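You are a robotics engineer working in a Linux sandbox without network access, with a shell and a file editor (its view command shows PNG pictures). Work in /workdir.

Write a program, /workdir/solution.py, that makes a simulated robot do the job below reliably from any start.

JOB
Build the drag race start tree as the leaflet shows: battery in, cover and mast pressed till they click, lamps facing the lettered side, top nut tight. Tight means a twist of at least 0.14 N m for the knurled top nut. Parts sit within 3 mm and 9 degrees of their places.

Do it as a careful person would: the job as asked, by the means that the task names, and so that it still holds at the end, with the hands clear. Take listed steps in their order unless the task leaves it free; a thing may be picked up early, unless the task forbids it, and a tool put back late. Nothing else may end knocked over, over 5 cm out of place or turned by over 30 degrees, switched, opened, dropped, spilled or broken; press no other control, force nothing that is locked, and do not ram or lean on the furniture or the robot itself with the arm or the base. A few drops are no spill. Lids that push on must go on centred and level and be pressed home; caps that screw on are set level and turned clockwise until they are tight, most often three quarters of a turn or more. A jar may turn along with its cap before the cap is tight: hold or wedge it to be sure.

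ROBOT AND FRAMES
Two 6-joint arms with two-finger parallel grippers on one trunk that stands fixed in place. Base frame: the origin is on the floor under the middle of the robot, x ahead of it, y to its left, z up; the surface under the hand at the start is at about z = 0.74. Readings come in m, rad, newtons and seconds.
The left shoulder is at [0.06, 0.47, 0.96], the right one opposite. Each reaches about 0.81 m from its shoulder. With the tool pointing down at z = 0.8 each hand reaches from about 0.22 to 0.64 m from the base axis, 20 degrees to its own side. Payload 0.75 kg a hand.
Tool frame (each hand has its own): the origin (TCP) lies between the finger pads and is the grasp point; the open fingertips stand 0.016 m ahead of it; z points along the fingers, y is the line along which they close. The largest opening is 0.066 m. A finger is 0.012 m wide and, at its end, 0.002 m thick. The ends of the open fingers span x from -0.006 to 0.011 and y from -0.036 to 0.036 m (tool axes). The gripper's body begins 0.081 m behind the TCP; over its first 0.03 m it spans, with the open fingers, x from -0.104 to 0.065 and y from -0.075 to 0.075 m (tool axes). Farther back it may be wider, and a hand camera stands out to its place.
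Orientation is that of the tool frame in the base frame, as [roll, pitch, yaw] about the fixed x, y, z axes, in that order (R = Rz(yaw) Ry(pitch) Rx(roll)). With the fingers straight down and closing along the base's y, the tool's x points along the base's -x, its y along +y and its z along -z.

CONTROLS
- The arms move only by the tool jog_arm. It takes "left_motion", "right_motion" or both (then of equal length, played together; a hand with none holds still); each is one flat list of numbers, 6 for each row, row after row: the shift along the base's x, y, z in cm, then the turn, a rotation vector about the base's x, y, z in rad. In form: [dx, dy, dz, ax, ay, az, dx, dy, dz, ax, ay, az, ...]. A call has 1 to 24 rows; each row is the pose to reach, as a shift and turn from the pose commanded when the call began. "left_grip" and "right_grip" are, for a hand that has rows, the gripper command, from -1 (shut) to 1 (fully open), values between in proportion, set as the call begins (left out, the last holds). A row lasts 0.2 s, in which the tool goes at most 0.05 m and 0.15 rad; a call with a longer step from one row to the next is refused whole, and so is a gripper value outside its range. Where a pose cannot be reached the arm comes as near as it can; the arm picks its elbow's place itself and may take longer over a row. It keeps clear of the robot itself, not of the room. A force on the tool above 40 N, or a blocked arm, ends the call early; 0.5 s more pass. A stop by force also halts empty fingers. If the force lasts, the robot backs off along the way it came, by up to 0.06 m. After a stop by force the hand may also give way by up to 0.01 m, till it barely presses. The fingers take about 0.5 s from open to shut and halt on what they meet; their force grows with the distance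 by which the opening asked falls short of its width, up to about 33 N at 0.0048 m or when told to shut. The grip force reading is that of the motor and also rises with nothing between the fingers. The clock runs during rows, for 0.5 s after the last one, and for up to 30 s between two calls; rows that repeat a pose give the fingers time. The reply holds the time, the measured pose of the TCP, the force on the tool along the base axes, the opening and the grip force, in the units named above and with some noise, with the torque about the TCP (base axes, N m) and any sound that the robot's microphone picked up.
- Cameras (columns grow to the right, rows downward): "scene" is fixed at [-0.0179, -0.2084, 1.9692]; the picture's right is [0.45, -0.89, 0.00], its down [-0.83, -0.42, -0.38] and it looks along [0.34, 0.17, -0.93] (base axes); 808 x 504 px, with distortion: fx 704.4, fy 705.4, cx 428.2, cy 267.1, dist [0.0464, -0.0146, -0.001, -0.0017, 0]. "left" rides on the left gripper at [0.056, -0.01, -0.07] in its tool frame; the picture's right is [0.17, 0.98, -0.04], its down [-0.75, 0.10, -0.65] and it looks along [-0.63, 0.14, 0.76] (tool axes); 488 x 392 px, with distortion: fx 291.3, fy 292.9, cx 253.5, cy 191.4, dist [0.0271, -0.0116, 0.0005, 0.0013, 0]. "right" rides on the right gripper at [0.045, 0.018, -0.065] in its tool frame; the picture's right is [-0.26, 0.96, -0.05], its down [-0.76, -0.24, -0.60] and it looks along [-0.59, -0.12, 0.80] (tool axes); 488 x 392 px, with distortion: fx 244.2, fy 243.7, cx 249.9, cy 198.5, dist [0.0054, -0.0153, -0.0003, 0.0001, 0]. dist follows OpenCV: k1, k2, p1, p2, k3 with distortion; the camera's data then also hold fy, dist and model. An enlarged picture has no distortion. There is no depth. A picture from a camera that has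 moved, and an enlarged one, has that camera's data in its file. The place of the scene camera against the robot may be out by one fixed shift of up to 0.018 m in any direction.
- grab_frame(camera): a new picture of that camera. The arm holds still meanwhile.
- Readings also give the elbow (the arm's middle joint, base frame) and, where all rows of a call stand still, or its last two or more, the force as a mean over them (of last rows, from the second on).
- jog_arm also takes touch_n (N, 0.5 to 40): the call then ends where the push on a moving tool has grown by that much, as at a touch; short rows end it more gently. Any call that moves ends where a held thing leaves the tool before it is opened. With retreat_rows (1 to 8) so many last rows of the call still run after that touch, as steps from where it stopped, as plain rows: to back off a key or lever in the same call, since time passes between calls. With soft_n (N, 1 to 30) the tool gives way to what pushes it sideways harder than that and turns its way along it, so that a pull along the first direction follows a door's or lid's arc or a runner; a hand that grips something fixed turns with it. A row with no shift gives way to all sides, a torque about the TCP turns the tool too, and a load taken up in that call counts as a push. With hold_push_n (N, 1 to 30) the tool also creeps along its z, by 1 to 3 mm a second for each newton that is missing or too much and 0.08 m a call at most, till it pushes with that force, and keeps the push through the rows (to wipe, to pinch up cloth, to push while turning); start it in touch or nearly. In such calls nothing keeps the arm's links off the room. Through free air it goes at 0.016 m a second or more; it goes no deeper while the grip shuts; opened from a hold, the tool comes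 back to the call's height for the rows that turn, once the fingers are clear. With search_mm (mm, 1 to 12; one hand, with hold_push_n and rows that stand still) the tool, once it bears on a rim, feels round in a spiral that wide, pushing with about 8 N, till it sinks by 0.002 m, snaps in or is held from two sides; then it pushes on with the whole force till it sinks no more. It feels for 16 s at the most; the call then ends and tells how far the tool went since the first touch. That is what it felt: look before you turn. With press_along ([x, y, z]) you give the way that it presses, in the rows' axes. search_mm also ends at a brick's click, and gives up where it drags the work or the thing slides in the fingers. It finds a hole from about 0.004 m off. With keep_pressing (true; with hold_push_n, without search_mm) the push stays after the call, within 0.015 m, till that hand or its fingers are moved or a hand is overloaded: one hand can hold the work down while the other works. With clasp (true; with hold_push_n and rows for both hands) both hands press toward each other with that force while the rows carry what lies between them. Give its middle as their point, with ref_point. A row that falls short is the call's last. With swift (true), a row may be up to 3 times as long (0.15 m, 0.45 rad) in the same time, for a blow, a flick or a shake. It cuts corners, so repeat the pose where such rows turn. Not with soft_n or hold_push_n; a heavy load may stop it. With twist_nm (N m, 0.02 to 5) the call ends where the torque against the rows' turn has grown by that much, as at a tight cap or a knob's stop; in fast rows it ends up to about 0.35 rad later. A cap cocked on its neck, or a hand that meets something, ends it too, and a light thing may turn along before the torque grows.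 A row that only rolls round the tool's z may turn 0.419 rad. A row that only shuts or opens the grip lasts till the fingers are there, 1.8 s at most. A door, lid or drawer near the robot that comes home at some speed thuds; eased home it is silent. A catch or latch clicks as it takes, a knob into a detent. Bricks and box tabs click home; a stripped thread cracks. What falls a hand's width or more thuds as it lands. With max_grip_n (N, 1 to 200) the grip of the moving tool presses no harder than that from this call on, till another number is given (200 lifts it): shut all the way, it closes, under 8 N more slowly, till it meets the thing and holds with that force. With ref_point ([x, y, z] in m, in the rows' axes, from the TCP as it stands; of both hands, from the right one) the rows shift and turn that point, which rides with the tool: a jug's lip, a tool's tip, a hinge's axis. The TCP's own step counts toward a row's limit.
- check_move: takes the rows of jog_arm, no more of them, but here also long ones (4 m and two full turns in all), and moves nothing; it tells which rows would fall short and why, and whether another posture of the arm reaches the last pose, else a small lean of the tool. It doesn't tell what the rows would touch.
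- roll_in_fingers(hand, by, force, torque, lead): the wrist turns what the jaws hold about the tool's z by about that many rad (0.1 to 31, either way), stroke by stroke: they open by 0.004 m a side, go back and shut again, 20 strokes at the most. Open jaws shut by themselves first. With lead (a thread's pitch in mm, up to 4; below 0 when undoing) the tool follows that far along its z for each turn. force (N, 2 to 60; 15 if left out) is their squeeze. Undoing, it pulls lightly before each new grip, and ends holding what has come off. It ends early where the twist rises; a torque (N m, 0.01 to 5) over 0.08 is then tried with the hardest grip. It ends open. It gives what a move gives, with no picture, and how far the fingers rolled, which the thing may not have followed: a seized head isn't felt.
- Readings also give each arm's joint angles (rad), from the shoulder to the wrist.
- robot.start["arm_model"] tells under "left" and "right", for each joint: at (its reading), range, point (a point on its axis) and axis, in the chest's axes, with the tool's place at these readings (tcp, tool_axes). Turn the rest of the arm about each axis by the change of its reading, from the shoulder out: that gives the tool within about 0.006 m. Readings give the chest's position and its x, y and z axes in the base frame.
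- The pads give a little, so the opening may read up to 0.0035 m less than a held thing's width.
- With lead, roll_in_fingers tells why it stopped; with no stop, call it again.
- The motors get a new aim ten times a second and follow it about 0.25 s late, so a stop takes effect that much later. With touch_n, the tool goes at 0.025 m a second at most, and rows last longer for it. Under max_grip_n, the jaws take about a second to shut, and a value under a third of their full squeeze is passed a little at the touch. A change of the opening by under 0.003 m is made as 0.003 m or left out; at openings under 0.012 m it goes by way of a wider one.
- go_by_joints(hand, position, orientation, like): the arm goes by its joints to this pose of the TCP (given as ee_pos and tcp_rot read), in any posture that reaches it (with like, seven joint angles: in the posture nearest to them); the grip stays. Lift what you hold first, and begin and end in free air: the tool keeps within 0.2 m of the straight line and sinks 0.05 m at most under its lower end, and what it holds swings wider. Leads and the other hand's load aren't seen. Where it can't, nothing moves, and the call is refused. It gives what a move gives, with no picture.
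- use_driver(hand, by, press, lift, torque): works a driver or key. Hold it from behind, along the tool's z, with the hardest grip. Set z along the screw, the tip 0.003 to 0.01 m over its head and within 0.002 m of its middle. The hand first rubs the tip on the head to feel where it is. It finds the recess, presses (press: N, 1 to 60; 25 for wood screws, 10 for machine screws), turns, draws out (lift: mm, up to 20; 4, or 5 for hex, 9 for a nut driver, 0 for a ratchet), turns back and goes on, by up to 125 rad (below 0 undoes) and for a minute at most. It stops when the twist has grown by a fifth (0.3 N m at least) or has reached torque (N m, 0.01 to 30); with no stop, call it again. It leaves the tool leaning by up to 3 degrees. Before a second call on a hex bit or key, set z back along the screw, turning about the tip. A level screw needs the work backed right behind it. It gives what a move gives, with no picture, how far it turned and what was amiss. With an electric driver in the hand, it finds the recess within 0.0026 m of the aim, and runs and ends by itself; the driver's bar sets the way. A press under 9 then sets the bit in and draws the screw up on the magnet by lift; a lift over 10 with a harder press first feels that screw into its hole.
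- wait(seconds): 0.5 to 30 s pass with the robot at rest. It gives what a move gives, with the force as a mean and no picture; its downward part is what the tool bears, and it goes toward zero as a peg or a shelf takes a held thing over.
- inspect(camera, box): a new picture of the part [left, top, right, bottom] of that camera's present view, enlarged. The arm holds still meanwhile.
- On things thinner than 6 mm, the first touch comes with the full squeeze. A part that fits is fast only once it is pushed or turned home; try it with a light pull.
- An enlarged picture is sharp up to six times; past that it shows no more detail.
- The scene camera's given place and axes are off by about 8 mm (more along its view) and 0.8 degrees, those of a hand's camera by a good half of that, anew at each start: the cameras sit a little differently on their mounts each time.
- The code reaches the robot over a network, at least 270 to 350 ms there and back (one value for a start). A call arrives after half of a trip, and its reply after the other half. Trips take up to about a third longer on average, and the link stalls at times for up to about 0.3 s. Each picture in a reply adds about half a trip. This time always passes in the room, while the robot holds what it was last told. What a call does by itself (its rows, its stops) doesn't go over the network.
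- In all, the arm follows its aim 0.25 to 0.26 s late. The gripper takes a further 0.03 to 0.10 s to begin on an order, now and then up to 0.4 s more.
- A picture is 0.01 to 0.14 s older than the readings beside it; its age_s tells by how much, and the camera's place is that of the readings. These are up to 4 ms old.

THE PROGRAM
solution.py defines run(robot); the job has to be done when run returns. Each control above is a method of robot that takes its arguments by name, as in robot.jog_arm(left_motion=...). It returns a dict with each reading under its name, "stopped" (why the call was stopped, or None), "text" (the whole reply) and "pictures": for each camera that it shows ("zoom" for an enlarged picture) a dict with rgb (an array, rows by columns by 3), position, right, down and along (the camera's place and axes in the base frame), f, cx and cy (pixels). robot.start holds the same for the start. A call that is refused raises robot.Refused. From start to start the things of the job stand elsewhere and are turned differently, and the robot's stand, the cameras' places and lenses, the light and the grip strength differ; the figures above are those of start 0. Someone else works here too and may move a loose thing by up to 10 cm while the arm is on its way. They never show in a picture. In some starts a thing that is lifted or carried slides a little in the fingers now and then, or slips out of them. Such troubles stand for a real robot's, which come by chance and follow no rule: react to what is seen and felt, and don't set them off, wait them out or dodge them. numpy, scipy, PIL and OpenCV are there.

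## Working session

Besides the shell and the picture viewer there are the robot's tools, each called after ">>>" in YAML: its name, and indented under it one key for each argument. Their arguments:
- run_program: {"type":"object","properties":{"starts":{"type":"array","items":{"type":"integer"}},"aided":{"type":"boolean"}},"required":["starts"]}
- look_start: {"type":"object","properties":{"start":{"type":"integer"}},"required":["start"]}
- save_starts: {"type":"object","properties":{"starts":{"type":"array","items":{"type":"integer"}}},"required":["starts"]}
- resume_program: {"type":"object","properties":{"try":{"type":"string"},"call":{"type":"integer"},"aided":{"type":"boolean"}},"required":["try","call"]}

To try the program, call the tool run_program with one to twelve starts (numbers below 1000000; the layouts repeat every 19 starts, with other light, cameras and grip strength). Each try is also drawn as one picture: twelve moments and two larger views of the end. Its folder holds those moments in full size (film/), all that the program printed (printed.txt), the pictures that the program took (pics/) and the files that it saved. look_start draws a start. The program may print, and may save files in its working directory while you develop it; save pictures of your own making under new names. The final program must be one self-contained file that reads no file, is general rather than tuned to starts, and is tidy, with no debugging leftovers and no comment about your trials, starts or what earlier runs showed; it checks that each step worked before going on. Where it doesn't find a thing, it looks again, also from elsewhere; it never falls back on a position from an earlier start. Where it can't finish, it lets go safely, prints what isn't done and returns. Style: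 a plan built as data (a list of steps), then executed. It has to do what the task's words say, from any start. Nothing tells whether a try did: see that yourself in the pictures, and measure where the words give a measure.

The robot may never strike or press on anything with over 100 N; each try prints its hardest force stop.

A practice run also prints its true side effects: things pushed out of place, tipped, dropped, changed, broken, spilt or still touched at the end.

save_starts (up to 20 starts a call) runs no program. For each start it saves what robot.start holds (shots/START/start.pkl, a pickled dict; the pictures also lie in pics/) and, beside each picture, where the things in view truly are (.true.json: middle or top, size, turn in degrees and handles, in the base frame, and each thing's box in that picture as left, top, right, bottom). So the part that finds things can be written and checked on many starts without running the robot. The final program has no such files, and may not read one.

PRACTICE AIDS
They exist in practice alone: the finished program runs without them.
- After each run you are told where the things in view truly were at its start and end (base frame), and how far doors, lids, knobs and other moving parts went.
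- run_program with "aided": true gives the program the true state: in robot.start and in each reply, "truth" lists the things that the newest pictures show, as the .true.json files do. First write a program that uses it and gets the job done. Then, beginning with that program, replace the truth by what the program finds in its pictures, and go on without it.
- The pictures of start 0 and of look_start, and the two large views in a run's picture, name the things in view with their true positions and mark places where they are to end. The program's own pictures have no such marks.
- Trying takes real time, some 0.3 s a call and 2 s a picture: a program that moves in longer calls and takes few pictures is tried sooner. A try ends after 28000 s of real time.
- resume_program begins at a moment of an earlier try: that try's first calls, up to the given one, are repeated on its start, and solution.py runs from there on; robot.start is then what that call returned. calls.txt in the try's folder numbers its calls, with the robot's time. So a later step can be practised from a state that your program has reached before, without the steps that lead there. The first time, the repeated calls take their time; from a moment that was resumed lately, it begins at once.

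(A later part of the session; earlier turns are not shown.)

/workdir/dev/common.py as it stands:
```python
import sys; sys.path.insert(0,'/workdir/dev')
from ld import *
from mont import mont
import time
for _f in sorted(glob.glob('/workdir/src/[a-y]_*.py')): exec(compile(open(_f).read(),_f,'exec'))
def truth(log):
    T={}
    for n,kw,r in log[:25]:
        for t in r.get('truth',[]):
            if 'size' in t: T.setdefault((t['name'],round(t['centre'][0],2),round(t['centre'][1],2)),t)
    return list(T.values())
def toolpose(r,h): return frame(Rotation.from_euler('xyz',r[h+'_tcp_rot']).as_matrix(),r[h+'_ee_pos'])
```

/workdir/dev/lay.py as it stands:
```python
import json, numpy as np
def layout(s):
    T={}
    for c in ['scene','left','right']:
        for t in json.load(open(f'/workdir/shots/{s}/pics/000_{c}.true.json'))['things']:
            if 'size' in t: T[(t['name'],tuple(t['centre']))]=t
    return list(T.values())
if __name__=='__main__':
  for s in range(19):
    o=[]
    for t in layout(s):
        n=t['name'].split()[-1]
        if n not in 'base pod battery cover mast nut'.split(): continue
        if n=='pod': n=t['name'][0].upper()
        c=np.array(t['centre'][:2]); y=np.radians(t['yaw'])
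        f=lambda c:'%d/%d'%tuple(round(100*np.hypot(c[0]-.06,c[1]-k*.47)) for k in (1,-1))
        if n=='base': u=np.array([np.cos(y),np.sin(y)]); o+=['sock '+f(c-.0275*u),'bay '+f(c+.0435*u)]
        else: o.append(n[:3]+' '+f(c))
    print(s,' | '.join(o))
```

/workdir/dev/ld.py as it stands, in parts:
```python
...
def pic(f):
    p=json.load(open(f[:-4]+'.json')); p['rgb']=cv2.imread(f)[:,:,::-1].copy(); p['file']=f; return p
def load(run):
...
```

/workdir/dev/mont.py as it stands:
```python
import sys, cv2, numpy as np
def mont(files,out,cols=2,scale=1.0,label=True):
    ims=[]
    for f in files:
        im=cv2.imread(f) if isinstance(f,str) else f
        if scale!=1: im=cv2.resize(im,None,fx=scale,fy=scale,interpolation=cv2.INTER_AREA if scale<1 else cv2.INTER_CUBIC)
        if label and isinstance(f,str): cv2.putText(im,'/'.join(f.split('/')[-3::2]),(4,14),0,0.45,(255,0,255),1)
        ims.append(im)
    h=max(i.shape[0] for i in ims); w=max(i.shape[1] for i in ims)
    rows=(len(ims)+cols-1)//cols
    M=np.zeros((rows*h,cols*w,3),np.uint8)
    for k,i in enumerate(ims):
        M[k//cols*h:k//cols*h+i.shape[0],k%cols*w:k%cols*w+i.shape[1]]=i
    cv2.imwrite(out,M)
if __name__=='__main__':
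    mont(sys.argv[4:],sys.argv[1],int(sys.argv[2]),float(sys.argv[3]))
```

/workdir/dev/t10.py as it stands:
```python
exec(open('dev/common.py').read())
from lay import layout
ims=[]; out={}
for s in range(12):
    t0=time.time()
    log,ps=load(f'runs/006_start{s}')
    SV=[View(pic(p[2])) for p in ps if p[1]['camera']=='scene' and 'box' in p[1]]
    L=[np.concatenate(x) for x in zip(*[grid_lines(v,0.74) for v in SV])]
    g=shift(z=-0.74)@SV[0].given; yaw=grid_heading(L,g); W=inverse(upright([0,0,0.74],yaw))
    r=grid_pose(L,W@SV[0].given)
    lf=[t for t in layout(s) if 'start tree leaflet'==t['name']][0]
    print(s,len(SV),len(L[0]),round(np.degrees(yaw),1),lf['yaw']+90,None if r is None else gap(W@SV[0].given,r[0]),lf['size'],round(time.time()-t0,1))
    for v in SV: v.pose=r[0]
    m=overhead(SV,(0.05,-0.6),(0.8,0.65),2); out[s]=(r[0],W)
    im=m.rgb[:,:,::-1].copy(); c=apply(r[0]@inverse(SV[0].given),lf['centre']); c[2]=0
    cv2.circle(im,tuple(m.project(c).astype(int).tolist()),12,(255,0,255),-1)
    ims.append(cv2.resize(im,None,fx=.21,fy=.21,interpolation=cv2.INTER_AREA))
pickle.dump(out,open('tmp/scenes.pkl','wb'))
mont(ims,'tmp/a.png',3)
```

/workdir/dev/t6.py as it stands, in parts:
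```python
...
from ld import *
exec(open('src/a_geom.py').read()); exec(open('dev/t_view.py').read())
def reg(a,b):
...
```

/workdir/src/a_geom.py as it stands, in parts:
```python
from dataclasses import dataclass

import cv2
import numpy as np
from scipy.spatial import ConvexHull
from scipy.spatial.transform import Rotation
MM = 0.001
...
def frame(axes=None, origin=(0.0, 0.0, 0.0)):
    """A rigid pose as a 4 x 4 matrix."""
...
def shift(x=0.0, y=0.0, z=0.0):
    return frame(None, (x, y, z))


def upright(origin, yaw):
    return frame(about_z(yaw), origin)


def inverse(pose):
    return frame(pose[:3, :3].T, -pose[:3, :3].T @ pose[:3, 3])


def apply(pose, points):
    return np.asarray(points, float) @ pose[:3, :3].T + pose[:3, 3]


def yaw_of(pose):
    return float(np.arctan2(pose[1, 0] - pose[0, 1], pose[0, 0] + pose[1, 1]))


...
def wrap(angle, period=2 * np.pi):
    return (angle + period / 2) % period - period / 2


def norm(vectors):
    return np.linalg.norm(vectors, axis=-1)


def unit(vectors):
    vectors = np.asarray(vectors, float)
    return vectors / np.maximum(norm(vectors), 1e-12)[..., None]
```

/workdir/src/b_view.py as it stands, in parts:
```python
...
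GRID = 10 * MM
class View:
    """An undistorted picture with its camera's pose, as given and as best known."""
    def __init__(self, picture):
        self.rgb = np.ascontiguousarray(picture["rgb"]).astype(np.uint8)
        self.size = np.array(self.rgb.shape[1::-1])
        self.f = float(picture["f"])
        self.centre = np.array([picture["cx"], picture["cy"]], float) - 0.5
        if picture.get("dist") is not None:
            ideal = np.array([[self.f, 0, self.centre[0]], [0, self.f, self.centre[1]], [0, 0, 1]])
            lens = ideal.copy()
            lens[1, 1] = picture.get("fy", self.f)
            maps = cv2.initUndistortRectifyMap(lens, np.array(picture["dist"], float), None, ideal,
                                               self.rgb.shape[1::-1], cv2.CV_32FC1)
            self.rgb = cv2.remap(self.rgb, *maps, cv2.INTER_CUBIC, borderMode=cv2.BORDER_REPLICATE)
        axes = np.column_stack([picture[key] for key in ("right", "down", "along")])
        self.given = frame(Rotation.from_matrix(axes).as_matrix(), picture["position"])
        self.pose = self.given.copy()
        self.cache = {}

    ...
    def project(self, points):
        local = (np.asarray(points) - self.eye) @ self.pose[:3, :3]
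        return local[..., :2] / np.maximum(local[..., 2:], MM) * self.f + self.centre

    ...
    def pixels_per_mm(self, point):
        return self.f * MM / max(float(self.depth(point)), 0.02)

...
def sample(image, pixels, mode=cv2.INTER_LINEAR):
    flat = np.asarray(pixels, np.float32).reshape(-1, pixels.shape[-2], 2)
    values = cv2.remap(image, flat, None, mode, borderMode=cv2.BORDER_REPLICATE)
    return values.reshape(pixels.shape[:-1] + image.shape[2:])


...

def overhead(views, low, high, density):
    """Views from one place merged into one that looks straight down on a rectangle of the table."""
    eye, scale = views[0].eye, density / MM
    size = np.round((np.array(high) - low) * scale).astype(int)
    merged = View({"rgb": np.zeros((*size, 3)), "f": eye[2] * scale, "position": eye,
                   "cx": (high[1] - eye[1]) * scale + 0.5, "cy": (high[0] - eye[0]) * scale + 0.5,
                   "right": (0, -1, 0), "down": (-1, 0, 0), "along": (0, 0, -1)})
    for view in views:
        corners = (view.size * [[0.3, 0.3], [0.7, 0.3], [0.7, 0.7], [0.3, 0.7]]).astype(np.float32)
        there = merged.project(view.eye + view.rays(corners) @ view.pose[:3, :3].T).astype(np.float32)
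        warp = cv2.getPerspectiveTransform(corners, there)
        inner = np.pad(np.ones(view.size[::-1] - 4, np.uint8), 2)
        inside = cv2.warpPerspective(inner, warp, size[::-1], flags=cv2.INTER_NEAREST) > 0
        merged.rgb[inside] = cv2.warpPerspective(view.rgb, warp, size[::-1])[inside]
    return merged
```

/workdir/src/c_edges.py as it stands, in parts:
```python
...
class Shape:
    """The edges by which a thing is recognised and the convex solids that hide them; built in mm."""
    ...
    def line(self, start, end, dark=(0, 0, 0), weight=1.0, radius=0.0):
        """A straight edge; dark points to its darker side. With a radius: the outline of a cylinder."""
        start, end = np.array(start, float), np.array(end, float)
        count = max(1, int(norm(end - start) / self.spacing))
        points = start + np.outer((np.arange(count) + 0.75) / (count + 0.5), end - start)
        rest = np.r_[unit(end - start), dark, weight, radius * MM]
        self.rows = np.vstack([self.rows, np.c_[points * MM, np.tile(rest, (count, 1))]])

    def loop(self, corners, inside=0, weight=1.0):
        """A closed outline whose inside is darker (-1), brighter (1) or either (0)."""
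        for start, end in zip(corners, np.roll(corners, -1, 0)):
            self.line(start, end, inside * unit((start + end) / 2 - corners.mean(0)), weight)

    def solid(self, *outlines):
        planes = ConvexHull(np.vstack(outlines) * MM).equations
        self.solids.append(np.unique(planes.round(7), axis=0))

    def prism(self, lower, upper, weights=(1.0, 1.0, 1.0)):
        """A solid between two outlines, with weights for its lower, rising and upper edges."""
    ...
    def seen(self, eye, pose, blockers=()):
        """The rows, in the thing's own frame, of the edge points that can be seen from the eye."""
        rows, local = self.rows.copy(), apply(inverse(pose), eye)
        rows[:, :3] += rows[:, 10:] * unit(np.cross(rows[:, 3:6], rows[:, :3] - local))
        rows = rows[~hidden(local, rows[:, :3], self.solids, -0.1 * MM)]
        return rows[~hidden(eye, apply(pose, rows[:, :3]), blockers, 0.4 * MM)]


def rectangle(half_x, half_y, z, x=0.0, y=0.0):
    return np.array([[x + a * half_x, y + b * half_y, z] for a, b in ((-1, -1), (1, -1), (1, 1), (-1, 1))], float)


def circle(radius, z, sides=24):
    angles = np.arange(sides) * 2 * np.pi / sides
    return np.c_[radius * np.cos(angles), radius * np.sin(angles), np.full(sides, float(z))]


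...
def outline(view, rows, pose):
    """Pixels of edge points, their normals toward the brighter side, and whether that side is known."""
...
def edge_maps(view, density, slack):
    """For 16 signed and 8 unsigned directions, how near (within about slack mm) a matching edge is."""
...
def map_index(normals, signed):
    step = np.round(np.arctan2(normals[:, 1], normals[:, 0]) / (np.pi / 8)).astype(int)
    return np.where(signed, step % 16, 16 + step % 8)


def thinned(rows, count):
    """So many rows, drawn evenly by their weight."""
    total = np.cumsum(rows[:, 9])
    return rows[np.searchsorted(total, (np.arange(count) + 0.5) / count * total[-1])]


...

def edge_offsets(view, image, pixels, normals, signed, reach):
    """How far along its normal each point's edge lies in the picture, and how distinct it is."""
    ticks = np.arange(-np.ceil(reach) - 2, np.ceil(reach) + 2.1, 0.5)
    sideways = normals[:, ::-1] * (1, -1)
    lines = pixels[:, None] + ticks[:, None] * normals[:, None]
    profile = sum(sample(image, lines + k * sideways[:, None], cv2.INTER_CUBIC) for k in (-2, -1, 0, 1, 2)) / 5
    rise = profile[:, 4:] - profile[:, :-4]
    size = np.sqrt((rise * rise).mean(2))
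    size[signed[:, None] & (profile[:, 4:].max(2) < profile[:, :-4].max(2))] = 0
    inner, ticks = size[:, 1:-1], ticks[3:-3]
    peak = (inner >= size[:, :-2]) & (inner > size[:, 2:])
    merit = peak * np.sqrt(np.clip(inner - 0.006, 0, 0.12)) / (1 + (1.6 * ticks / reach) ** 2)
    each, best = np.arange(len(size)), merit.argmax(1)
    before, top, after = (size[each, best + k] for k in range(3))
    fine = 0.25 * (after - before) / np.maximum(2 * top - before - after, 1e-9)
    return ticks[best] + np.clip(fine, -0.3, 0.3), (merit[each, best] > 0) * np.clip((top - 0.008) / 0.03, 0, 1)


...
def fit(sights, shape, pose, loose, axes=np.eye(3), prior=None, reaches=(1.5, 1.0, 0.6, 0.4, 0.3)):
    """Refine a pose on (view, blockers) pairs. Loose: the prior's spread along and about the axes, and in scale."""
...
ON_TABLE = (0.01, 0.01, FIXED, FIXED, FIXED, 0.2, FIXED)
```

View /workdir/tmp/a.png

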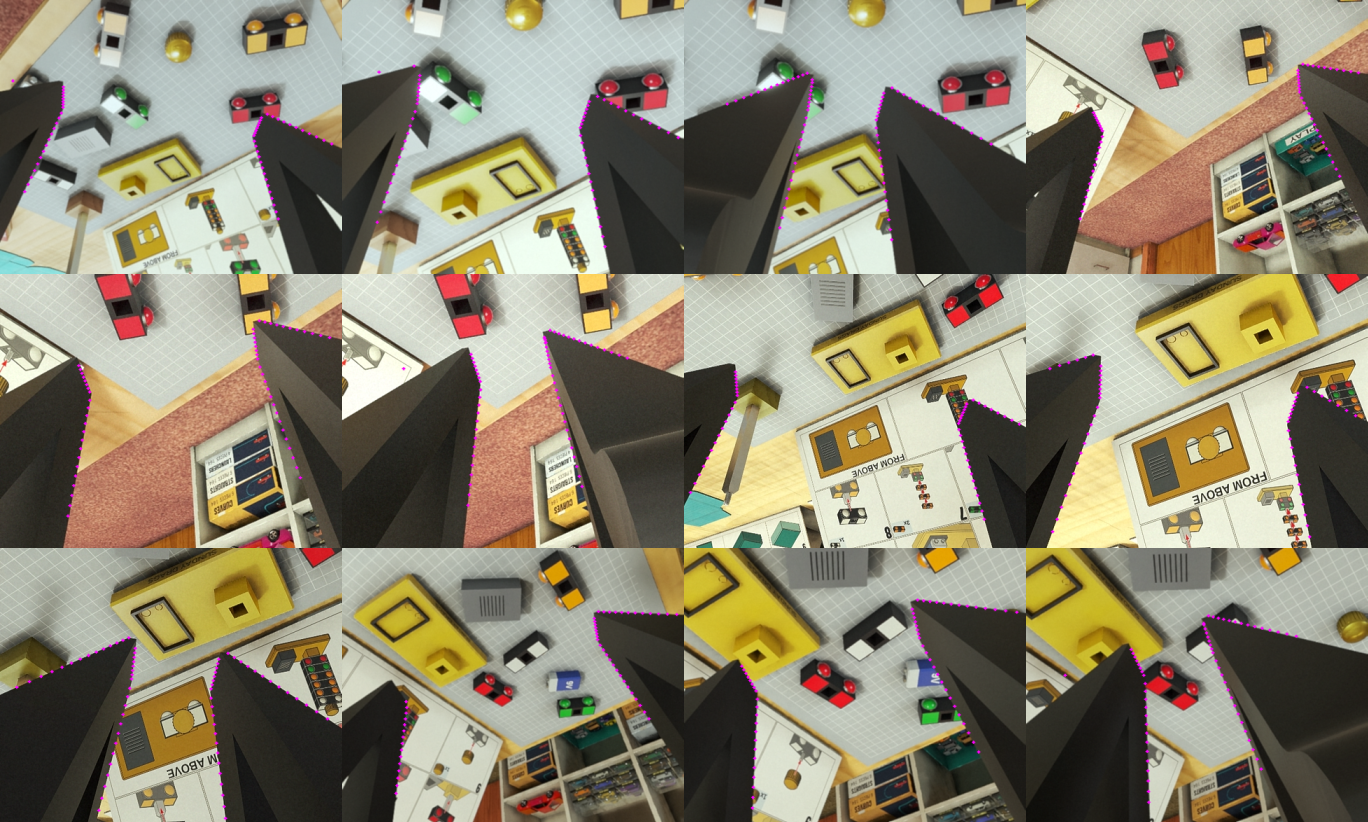

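```bash
cd /workdir && sed -i "s/lf=\[t for t in layout(s) if 'start tree leaflet'==t\['name'\]\]\[0\]/lf=([t for t in layout(s)+truth(log) if 'start tree leaflet'==t['name']]+[dict(yaw=0,size=0,centre=[0,0,0.])])[0]/" dev/t10.py && python3 dev/t10.py | tail -7
```

```text
5 12 185988 -3.8 90 [-0.0007  0.0029 -0.0068 -0.0127 -0.0152  0.0355] 0 0.9
6 9 103683 -12.8 -13.0 [-0.0006  0.0024 -0.0039 -0.0254 -0.0176 -0.0036] [0.42, 0.193, 0.265] 0.6
7 6 230587 -29.4 -30.0 [-0.0022  0.0015  0.0072  0.0097 -0.0087  0.0176] [0.42, 0.193, 0.265] 1.0
8 12 473255 -11.3 -12.0 [ 0.001   0.0013 -0.0086  0.0086 -0.0054  0.0172] [0.42, 0.193, 0.265] 2.0
9 11 147628 -8.8 -8.0 [ 0.005  -0.0044 -0.017   0.0159 -0.006  -0.0293] [0.42, 0.193, 0.265] 0.8
10 11 447319 1.8 2.0 [ 0.0014 -0.0004 -0.0086  0.0051 -0.0042 -0.0198] [0.42, 0.193, 0.265] 1.8
11 11 157782 7.8 4.0 [-0.0024 -0.0035  0.0045 -0.0049 -0.0023  0.0475] [0.42, 0.193, 0.265] 0.8
```

View /workdir/tmp/a.png

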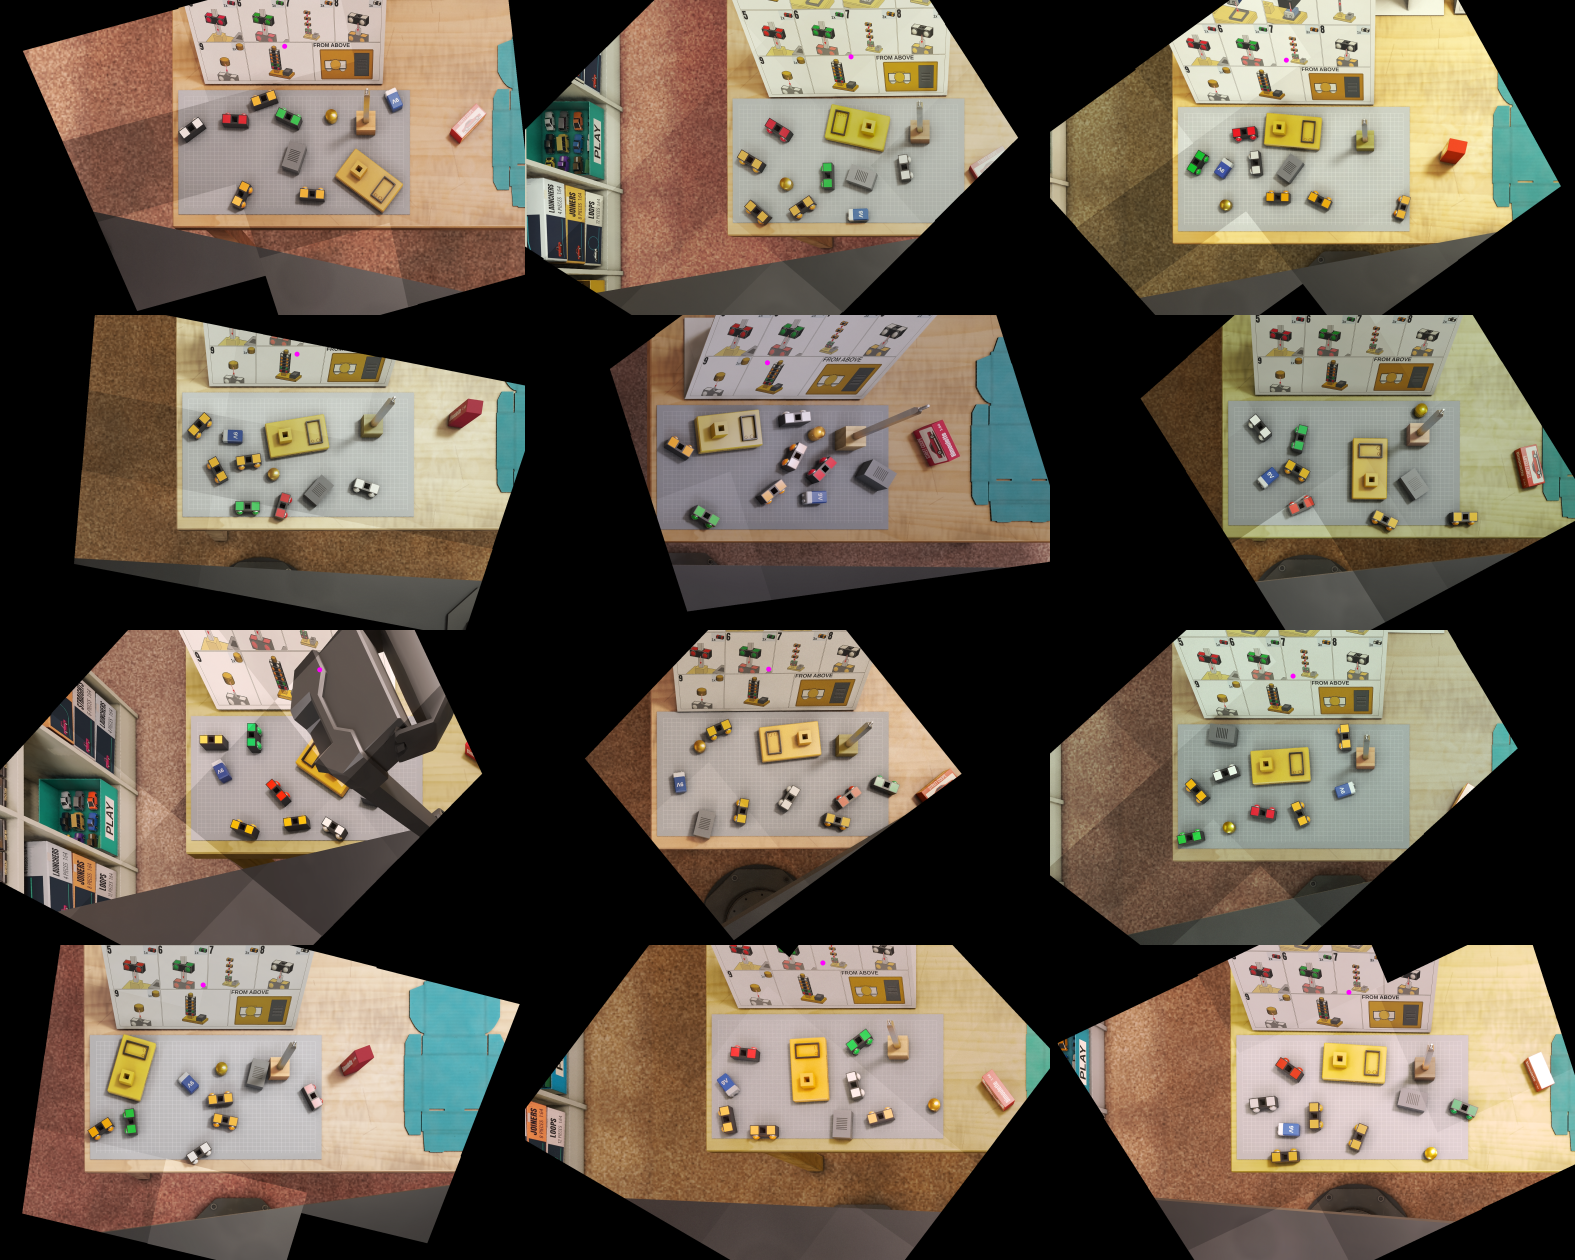

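```bash
cd /workdir && python3 - <<'E'
s=open('src/b_view.py').read()
old=s[s.index("def overhead("):]
new='''def overhead(views, low, high, density=2.0):
    """Views from one place merged into one that looks straight down on a rectangle of the table."""
    eye, scale = views[0].eye, density / MM
    size = np.round((np.array(high) - low) * scale).astype(int)
    merged = View({"rgb": np.zeros((*size, 3)), "f": eye[2] * scale, "position": eye,
                   "cx": (high[1] - eye[1]) * scale + 0.5, "cy": (high[0] - eye[0]) * scale + 0.5,
                   "right": (0, -1, 0), "down": (-1, 0, 0), "along": (0, 0, -1)})
    for view in views:
        warp = merged.lens @ merged.pose[:3, :3].T @ view.pose[:3, :3] @ np.linalg.inv(view.lens)
        inner = np.pad(np.ones(view.size[::-1] - 4, np.uint8), 2)
        inside = cv2.warpPerspective(inner, warp, size[::-1], flags=cv2.INTER_NEAREST) > 0
        ahead = np.linalg.inv(warp)[2]
        inside &= ahead[0] * np.arange(size[1]) + ahead[1] * np.arange(size[0])[:, None] + ahead[2] > 0
        old, new = merged.rgb[inside], cv2.warpPerspective(view.rgb, warp, size[::-1])[inside]
        shared = np.flatnonzero(old[:, 1] > 0)[::50]
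        exposure = np.median(old[shared] / (new[shared] + 0.5), 0) if len(shared) else 1.0
        merged.rgb[inside] = np.minimum(new * np.float32(exposure), 255)
    return merged


def bare_mat(view, low, high):
    """The grid's crossings that an overhead view shows uncovered."""
    xs, ys = (np.arange(np.ceil(a / GRID) + 1, np.floor(b / GRID)) * GRID for a, b in zip(low, high))
    nodes = np.stack([*np.meshgrid(xs, ys, indexing="ij"), np.zeros((len(xs), len(ys)))], -1)
    grey = np.log(view.rgb.astype(np.float32).mean(2) + 12)
    lines = []
    for along, across in ((np.eye(3)[0], np.eye(3)[1]), (np.eye(3)[1], np.eye(3)[0])):
        for side in (-1, 1):
            left, middle, right = (np.mean([sample(grey, view.project(nodes + (side * t * along + k * across) * MM))
                                            for t in np.arange(1.5, 6, 0.5)], 0) for k in (-1.5, 0, 1.5))
            lines.append(middle - np.maximum(left, right))
    weakest = np.min(lines, 0)
    bare = (weakest > 0.3 * np.sort(weakest, None)[-min(200, weakest.size // 8)]).astype(np.uint8)
    return nodes[cv2.morphologyEx(bare, cv2.MORPH_OPEN, np.ones((3, 3), np.uint8), borderValue=0) > 0]
'''
s=s.replace(old,new)
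s=s.replace('''            ideal = np.array([[self.f, 0, self.centre[0]], [0, self.f, self.centre[1]], [0, 0, 1]])
            lens = ideal.copy()
            lens[1, 1] = picture.get("fy", self.f)
            maps = cv2.initUndistortRectifyMap(lens, np.array(picture["dist"], float), None, ideal,
                                               self.rgb.shape[1::-1], cv2.CV_32FC1)
            self.rgb = cv2.remap(self.rgb, *maps, cv2.INTER_CUBIC, borderMode=cv2.BORDER_REPLICATE)
''','').replace('''        if picture.get("dist") is not None:
''','''        self.lens = np.array([[self.f, 0, self.centre[0]], [0, self.f, self.centre[1]], [0, 0, 1]])
''')
open('src/b_view.py','w').write(s)
s=open('src/c_edges.py').read()
s=s.replace('''def edge_offsets(''','''def sweep(view, shape, rest, low, high, period):
    """Poses in a rectangle of an overhead view at which a thing resting so may lie, the likeliest first."""
    maps, factor = edge_maps(view, 2.0, 1.6)
    middle = apply(rest, shape.rows[:, :3]).mean(0)
    size = norm((apply(rest, shape.rows[:, :3]) - middle)[:, :2]).max()
    step = MM / (view.pixels_per_mm(middle) * factor)
    half = int(np.clip(0.07 * view.eye[2], 0.025, 0.05) / step)
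    windows = sliding_window_view(np.pad(maps, ((0, 0), (2 * half,) * 2, (2 * half,) * 2)), (2 * half + 1,) * 2, (1, 2))
    found = []
    for x, y in product(*(np.arange(a + half * step, b + half * step, 2 * half * step) for a, b in zip(low, high))):
        for yaw in np.arange(0, period, 3.5 * MM / size):
            pose = upright((x, y, 0), yaw) @ rest
            rows = shape.seen(view.eye, pose)
            pixels, normals, signed = outline(view, thinned(rows, 80), pose)
            pixels = np.clip(((pixels + 0.5) * factor).astype(int) + half, 0, np.array(windows.shape[2:0:-1]) - 1)
            scores = windows[map_index(normals, signed), pixels[:, 1], pixels[:, 0]].sum(0, np.int32)
            for _ in range(2):
                i, j = np.unravel_index(scores.argmax(), scores.shape)
                found.append((scores[i, j], shift((half - i) * step, (half - j) * step) @ pose))
                scores[max(i - 12, 0):i + 12, max(j - 12, 0):j + 12] = 0
    return [pose for _, pose in sorted(found, key=lambda entry: -entry[0])]


def edge_offsets(''')
open('src/c_edges.py','w').write(s)
s=open('src/a_geom.py').read()
s=s.replace("from dataclasses import dataclass\n","from dataclasses import dataclass, field\nfrom itertools import product\n").replace("from scipy.spatial import ConvexHull","from numpy.lib.stride_tricks import sliding_window_view\nfrom scipy.optimize import linear_sum_assignment\nfrom scipy.spatial import ConvexHull, KDTree")
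open('src/a_geom.py','w').write(s)
E
cat > src/d_shapes.py <<'E'

# ---------------------------------------------------------------- the kit's parts, in mm at nominal size
# In each part's frame z is up from its underside and -y is the front, as it sits on the finished tree.

PLATE_TOP, SOCKET_TOP, SOCKET_X, BAY_TOP, BAY_X = 17.8, 37.8, -28.0, 22.6, 42.05
POD_HEIGHT, MAST_SHOULDER, MAST_NECK, MAST_TOP = 21.0, 143.3, 145.9, 158.6
BLOCK_TOP, BLOCK_FLOOR = 27.9, 5.0


def base_shape():
    shape = Shape(2.0)
    shape.prism(rectangle(70.2, 40.1, 2), rectangle(70.2, 40.1, PLATE_TOP - 2), (0.2, 0, 0.4))
    shape.prism(rectangle(70.2, 40.1, PLATE_TOP - 2), rectangle(68.2, 38.1, PLATE_TOP), (0, 0, 0.3))
    shape.prism(*(rectangle(14.05, 14.05, z, SOCKET_X) for z in (PLATE_TOP, SOCKET_TOP)), (0.3, 0.5, 0.7))
    shape.loop(rectangle(6.2, 6.2, SOCKET_TOP, SOCKET_X), -1, 2)
    for half_x, half_y, inside in ((16.3, 27.3, -1), (13.9, 24.9, 1)):
        shape.loop(rectangle(half_x, half_y, BAY_TOP, BAY_X))
        shape.loop(rectangle(half_x, half_y, PLATE_TOP, BAY_X), inside)
    for side in (-1, 1):
        shape.solid(*(rectangle(1.2, 27.3, z, BAY_X + side * 15.1) for z in (PLATE_TOP - 1, BAY_TOP)))
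        shape.solid(*(rectangle(16.3, 1.2, z, BAY_X, side * 26.1) for z in (PLATE_TOP - 1, BAY_TOP)))
    return shape


def battery_shape():
    shape = Shape()
    shape.prism(rectangle(13.3, 22.9, 1.7, y=1.4), rectangle(13.3, 22.9, 15.7, y=1.4), (0.5, 0, 0.7))
    shape.prism(rectangle(13.3, 22.9, 15.7, y=1.4), rectangle(11.6, 21.2, 17.4, y=1.4), (0, 0, 0.7))
    for side in (-1, 1):
        shape.line((-11.6, -10.4, 8.7 + side * 8.7), (11.6, -10.4, 8.7 + side * 8.7), (0, 1, 0), 2)
        shape.line((side * 13.3, -10.4, 1.7), (side * 13.3, -10.4, 15.7), (0, 1, 0))
    return shape


def cover_shape():
    shape = Shape()
    shape.prism(rectangle(19.7, 30.7, 0), rectangle(19.7, 30.7, 22.9), (0.6, 1, 1))
    for vent in range(-3, 4):
        shape.loop(rectangle(12.1, 0.7, 23.1, y=4.0 * vent), -1, 0.6)
    return shape


def mast_shape():
    shape = Shape(2.0)
    shape.prism(rectangle(6, 6, 0), rectangle(6, 6, MAST_SHOULDER))
    shape.prism(rectangle(6, 6, MAST_SHOULDER), rectangle(3.2, 3.2, MAST_NECK), (0, 1, 1))
    shape.solid(circle(2.2, MAST_NECK), circle(2.2, MAST_TOP))
    shape.loop(circle(2.2, MAST_TOP, 12))
    for side in (-1, 1):
        shape.line((0, 0, MAST_NECK), (0, 0, MAST_TOP), radius=side * 2.85)
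    return shape


def block_shape():
    shape = Shape(2.0)
    shape.prism(rectangle(22, 22, 0), rectangle(22, 22, BLOCK_TOP))
    return shape


def pod_shape():
    shape = Shape()
    shape.prism(rectangle(29.1, 11.05, 0), rectangle(29.1, 11.05, 20.9), (0.3, 0.5, 0.6))
    shape.loop(rectangle(6.3, 6.3, 20.9), -1, 0.6)
    for side in (-1, 1):
        shape.loop(rectangle(9.15, 9.65, POD_HEIGHT, side * 18.5), 1, 1.5)
        foot, rim, *dome = (circle(radius, -11.05 - proud, 16)[:, [0, 2, 1]] + (side * 18.5, 0, 10.45)
                            for radius, proud in ((9, -1), (9, 2), (7.5, 2), (5.3, 5.3), (1.5, 7)))
        shape.loop(rim, 0, 0.7)
        shape.solid(foot, rim)
        shape.solid(*(ring[::2] for ring in dome))
    return shape


def nut_shape():
    shape = Shape()
    shape.prism(circle(13, 0, 40), circle(13, 18, 40), (0.6, 0, 1))
    for side in (-1, 1):
        shape.line((0, 0, 3), (0, 0, 15), weight=0.4, radius=side * 13.4)
    return shape


def finger_shape(width):
    """The outlines of the fingertips as the hand's own camera sees them, in the tool frame."""
    shape = Shape()
    for side in (-1, 1):
        corners = np.array([[-1.0, -0.1, 14.3], [7.8, -0.1, 14.5], [8.5, 0.8, 16.2],
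                            [-11.5, 2.85, -15], [13.1, 2.9, -15], [14.8, 14.6, -15]])
        corners = (corners + (0, width / MM / 2, 0)) * (1, side, 1)
        shape.solid(corners, corners[[2, 5]] + corners[[0, 3]] - corners[[1, 4]])
        for start, end, weight in ((0, 1, 3), (0, 3, 1), (2, 5, 1)):
            shape.line(corners[start], corners[end], unit(corners.mean(0) - corners[[start, end]].mean(0)), weight)
    return shape
E
cat > dev/t11.py <<'E'
exec(open('dev/common.py').read())
from lay import layout
ims=[]; SC=pickle.load(open('tmp/scenes.pkl','rb'))
K=dict(base=(base_shape(),2*np.pi),block=(block_shape(),np.pi/2),pod=(pod_shape(),2*np.pi),cover=(cover_shape(),np.pi),battery=(battery_shape(),2*np.pi),nut=(nut_shape(),0.01))
for s in map(int,sys.argv[1:]):
    t0=time.time()
    log,ps=load(f'runs/006_start{s}')
    SV=[View(pic(p[2])) for p in ps if p[1]['camera']=='scene']
    for v in SV: v.pose=SC[s][0]
    lo,hi=(0.05,-0.6),(0.8,0.65)
    m=overhead(SV,lo,hi); nodes=bare_mat(m,lo,hi); lo,hi=nodes.min(0)[:2],nodes.max(0)[:2]
    print(s,lo,hi-lo,round(time.time()-t0,1))
    im=m.rgb[:,:,::-1].copy()
    for p in m.project(nodes): cv2.circle(im,tuple(p.astype(int).tolist()),4,(255,0,0),-1)
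    W=SC[s][0]@inverse(SV[0].given)
    for k,(sh,per) in K.items():
        t0=time.time(); C=sweep(m,sh,np.eye(4),lo-[0.02,0.08],hi+[0.01,0.02],per); t1=time.time()
        got=[]
        for P in C:
            if any(norm(P[:3,3]-Q[:3,3])<0.015 for Q,_ in got): continue
            f=fit([(m,())],sh,P,ON_TABLE[:6]+(0.05,),reaches=(2.5,2,1.5,1,0.7,0.5)); got.append((P,f))
            if len(got)>=(9 if k=='pod' else 3): break
        T=[t for t in layout(s)+truth(log) if t['name'].endswith('mast' if k=='block' else k)]
        o=[]
        for P,f in got:
            t=min(T,key=lambda t:norm(apply(W,t['centre'])[:2]-f.pose[:2,3])); ok=norm(apply(W,t['centre'])[:2]-f.pose[:2,3])<0.035
            o.append(f"{f.share:.2f}/{f.scale:.3f}/{np.degrees(wrap(yaw_of(f.pose)-yaw_of(W)-np.radians(t['yaw']),per)):.0f}" if ok else f'x{f.share:.2f}')
        print('  ',k,f'{t1-t0:.1f}s',' '.join(o))
    ims.append(cv2.resize(im,None,fx=.21,fy=.21,interpolation=cv2.INTER_AREA))
mont(ims,'tmp/a.png',3)
E
python3 dev/t11.py 0 2 4 5 6 7 8 9 10 11
```

```text
0 [ 0.31 -0.3 ] [0.25 0.5 ] 1.1
   base 4.5s 0.91/1.009/-1 0.36/1.004/-0 x0.52
   block 0.1s 0.97/1.014/-1 x0.62 x0.67
   pod 0.9s 0.93/1.010/-1 0.93/1.010/-1 0.96/1.009/-1 0.93/1.010/-0 0.95/1.010/-1 0.82/1.009/179 0.30/0.999/3 x0.37 0.41/1.011/-0
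   cover 0.3s 0.90/1.009/-1 0.34/1.012/-4 x0.13
   battery 0.4s 0.87/1.010/-1 x0.51 x0.38
   nut 0.0s 0.84/1.042/-0 x0.49 x0.41
2 [ 0.27 -0.16] [0.25 0.48] 0.9
   base 4.0s 0.42/1.001/1 x0.26 x0.20
   block 0.1s 0.54/1.016/0 x0.36 x0.40
   pod 0.7s 0.94/0.927/1 0.57/0.947/178 0.72/0.946/-0 0.84/0.930/-0 0.71/0.938/0 0.83/0.929/-0 0.30/0.988/96 x0.27 0.27/1.001/-82
   cover 0.2s 0.72/0.936/0 0.30/1.019/1 x0.29
   battery 0.4s 0.63/0.962/0 x0.51 x0.56
   nut 0.0s 0.83/0.958/-0 x0.48 x0.47
4 [ 0.31 -0.19] [0.25 0.5 ] 1.0
   base 4.7s 0.49/1.003/0 x0.26 x0.21
   block 0.1s 0.93/1.047/0 x0.49 x0.47
   pod 0.8s 0.92/1.046/0 0.92/1.045/0 0.92/1.047/0 0.91/1.043/-0 0.68/1.043/179 0.87/1.046/-0 x0.25 x0.24 x0.40
   cover 0.3s 0.94/1.043/0 x0.21 x0.35
   battery 0.4s 0.91/1.040/-0 x0.41 x0.41
   nut 0.0s 0.56/1.027/0 x0.42 x0.29
5 [ 0.32 -0.3 ] [0.25 0.5 ] 0.9
   base 4.5s 0.66/1.002/0 x0.36 x0.21
   block 0.1s 0.89/1.012/-0 x0.33 x0.32
   pod 0.8s 0.89/1.008/-179 0.96/1.012/0 0.90/1.010/1 0.87/0.989/-180 0.82/1.012/-179 0.88/1.008/1 0.26/0.995/90 x0.15 0.31/0.993/90
   cover 0.3s 0.96/1.009/1 x0.25 x0.22
   battery 0.4s 0.91/1.007/0 x0.37 x0.45
   nut 0.0s 0.75/1.029/0 x0.38 x0.41
6 [ 0.32 -0.33] [0.25 0.5 ] 0.8
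   base 4.5s x0.17 x0.24 x0.25
   block 0.1s x0.49 x0.19 x0.36
   pod 0.8s 0.85/0.931/180 x0.87 0.83/0.929/0 0.90/0.928/1 0.91/0.928/0 x0.87 x0.37 x0.27 x0.16
   cover 0.3s x0.18 x0.18 x0.23
   battery 0.4s 0.72/1.012/1 x0.41 x0.46
   nut 0.0s x0.40 x0.37 x0.27
7 [ 0.33 -0.19] [0.25 0.5 ] 0.6
   base 4.6s 0.58/0.993/0 x0.24 x0.23
   block 0.1s 0.91/0.995/0 x0.29 x0.47
   pod 0.9s 0.94/0.989/1 0.91/0.992/0 0.88/0.992/-179 0.90/0.990/1 0.85/0.989/-179 0.77/0.990/-179 x0.23 x0.24 x0.43
   cover 0.3s 0.87/0.991/1 x0.22 x0.21
   battery 0.4s 0.56/0.990/-2 x0.37 x0.46
   nut 0.0s 0.82/1.025/-0 x0.47 x0.33
8 [ 0.3  -0.18] [0.25 0.5 ] 1.0
   base 4.6s 0.46/0.986/0 x0.30 x0.21
   block 0.1s 0.96/0.973/-0 0.52/0.981/-1 x0.33
   pod 0.9s 0.93/0.971/0 0.93/0.970/-0 0.97/0.972/0 0.76/0.970/-179 0.85/0.971/-0 0.91/0.966/0 x0.27 0.25/0.990/-97 0.25/0.989/-94
   cover 0.3s 0.93/0.970/0 x0.21 x0.16
   battery 0.4s 0.51/0.976/3 x0.50 x0.47
   nut 0.0s 0.80/1.001/0 x0.43 x0.42
9 [ 0.31 -0.09] [0.25 0.5 ] 1.0
   base 4.6s 0.80/0.995/1 x0.21 x0.35
   block 0.1s 0.88/0.994/1 x0.54 x0.39
   pod 0.8s 0.89/0.994/1 0.93/0.991/1 0.91/0.992/0 0.94/0.992/1 0.92/0.993/0 0.92/0.992/-179 0.40/0.990/-1 x0.21 x0.35
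   cover 0.3s 0.90/0.993/1 0.18/0.997/-2 0.40/0.993/1
   battery 0.4s 0.89/0.986/0 x0.38 x0.48
   nut 0.0s 0.86/1.023/0 x0.52 x0.45
10 [ 0.36 -0.32] [0.25 0.5 ] 1.0
   base 4.6s 0.51/1.005/-0 x0.29 x0.18
   block 0.1s 0.94/1.046/1 x0.36 x0.39
   pod 0.8s 0.91/1.041/0 0.92/1.041/0 0.88/1.041/0 0.84/1.044/-179 0.87/1.040/-179 0.85/1.040/0 0.21/1.019/-96 x0.26 x0.29
   cover 0.3s 0.89/1.041/0 x0.35 x0.24
   battery 0.4s 0.74/1.035/0 x0.42 x0.47
   nut 0.0s 0.84/1.061/-0 x0.37 x0.48
11 [ 0.31 -0.32] [0.25 0.5 ] 0.9
   base 4.5s 0.36/1.015/-2 x0.37 x0.20
   block 0.1s x0.45 x0.35 0.65/1.044/-0
   pod 0.9s 0.95/1.046/1 0.86/1.047/-180 0.95/1.047/0 0.93/1.049/1 0.86/1.051/-180 0.88/1.045/-180 x0.33 0.46/1.049/1 x0.30
   cover 0.3s 0.84/1.048/0 x0.31 x0.21
   battery 0.4s 0.62/1.029/-0 x0.52 x0.32
   nut 0.0s 0.63/1.044/0 x0.51 x0.45
```

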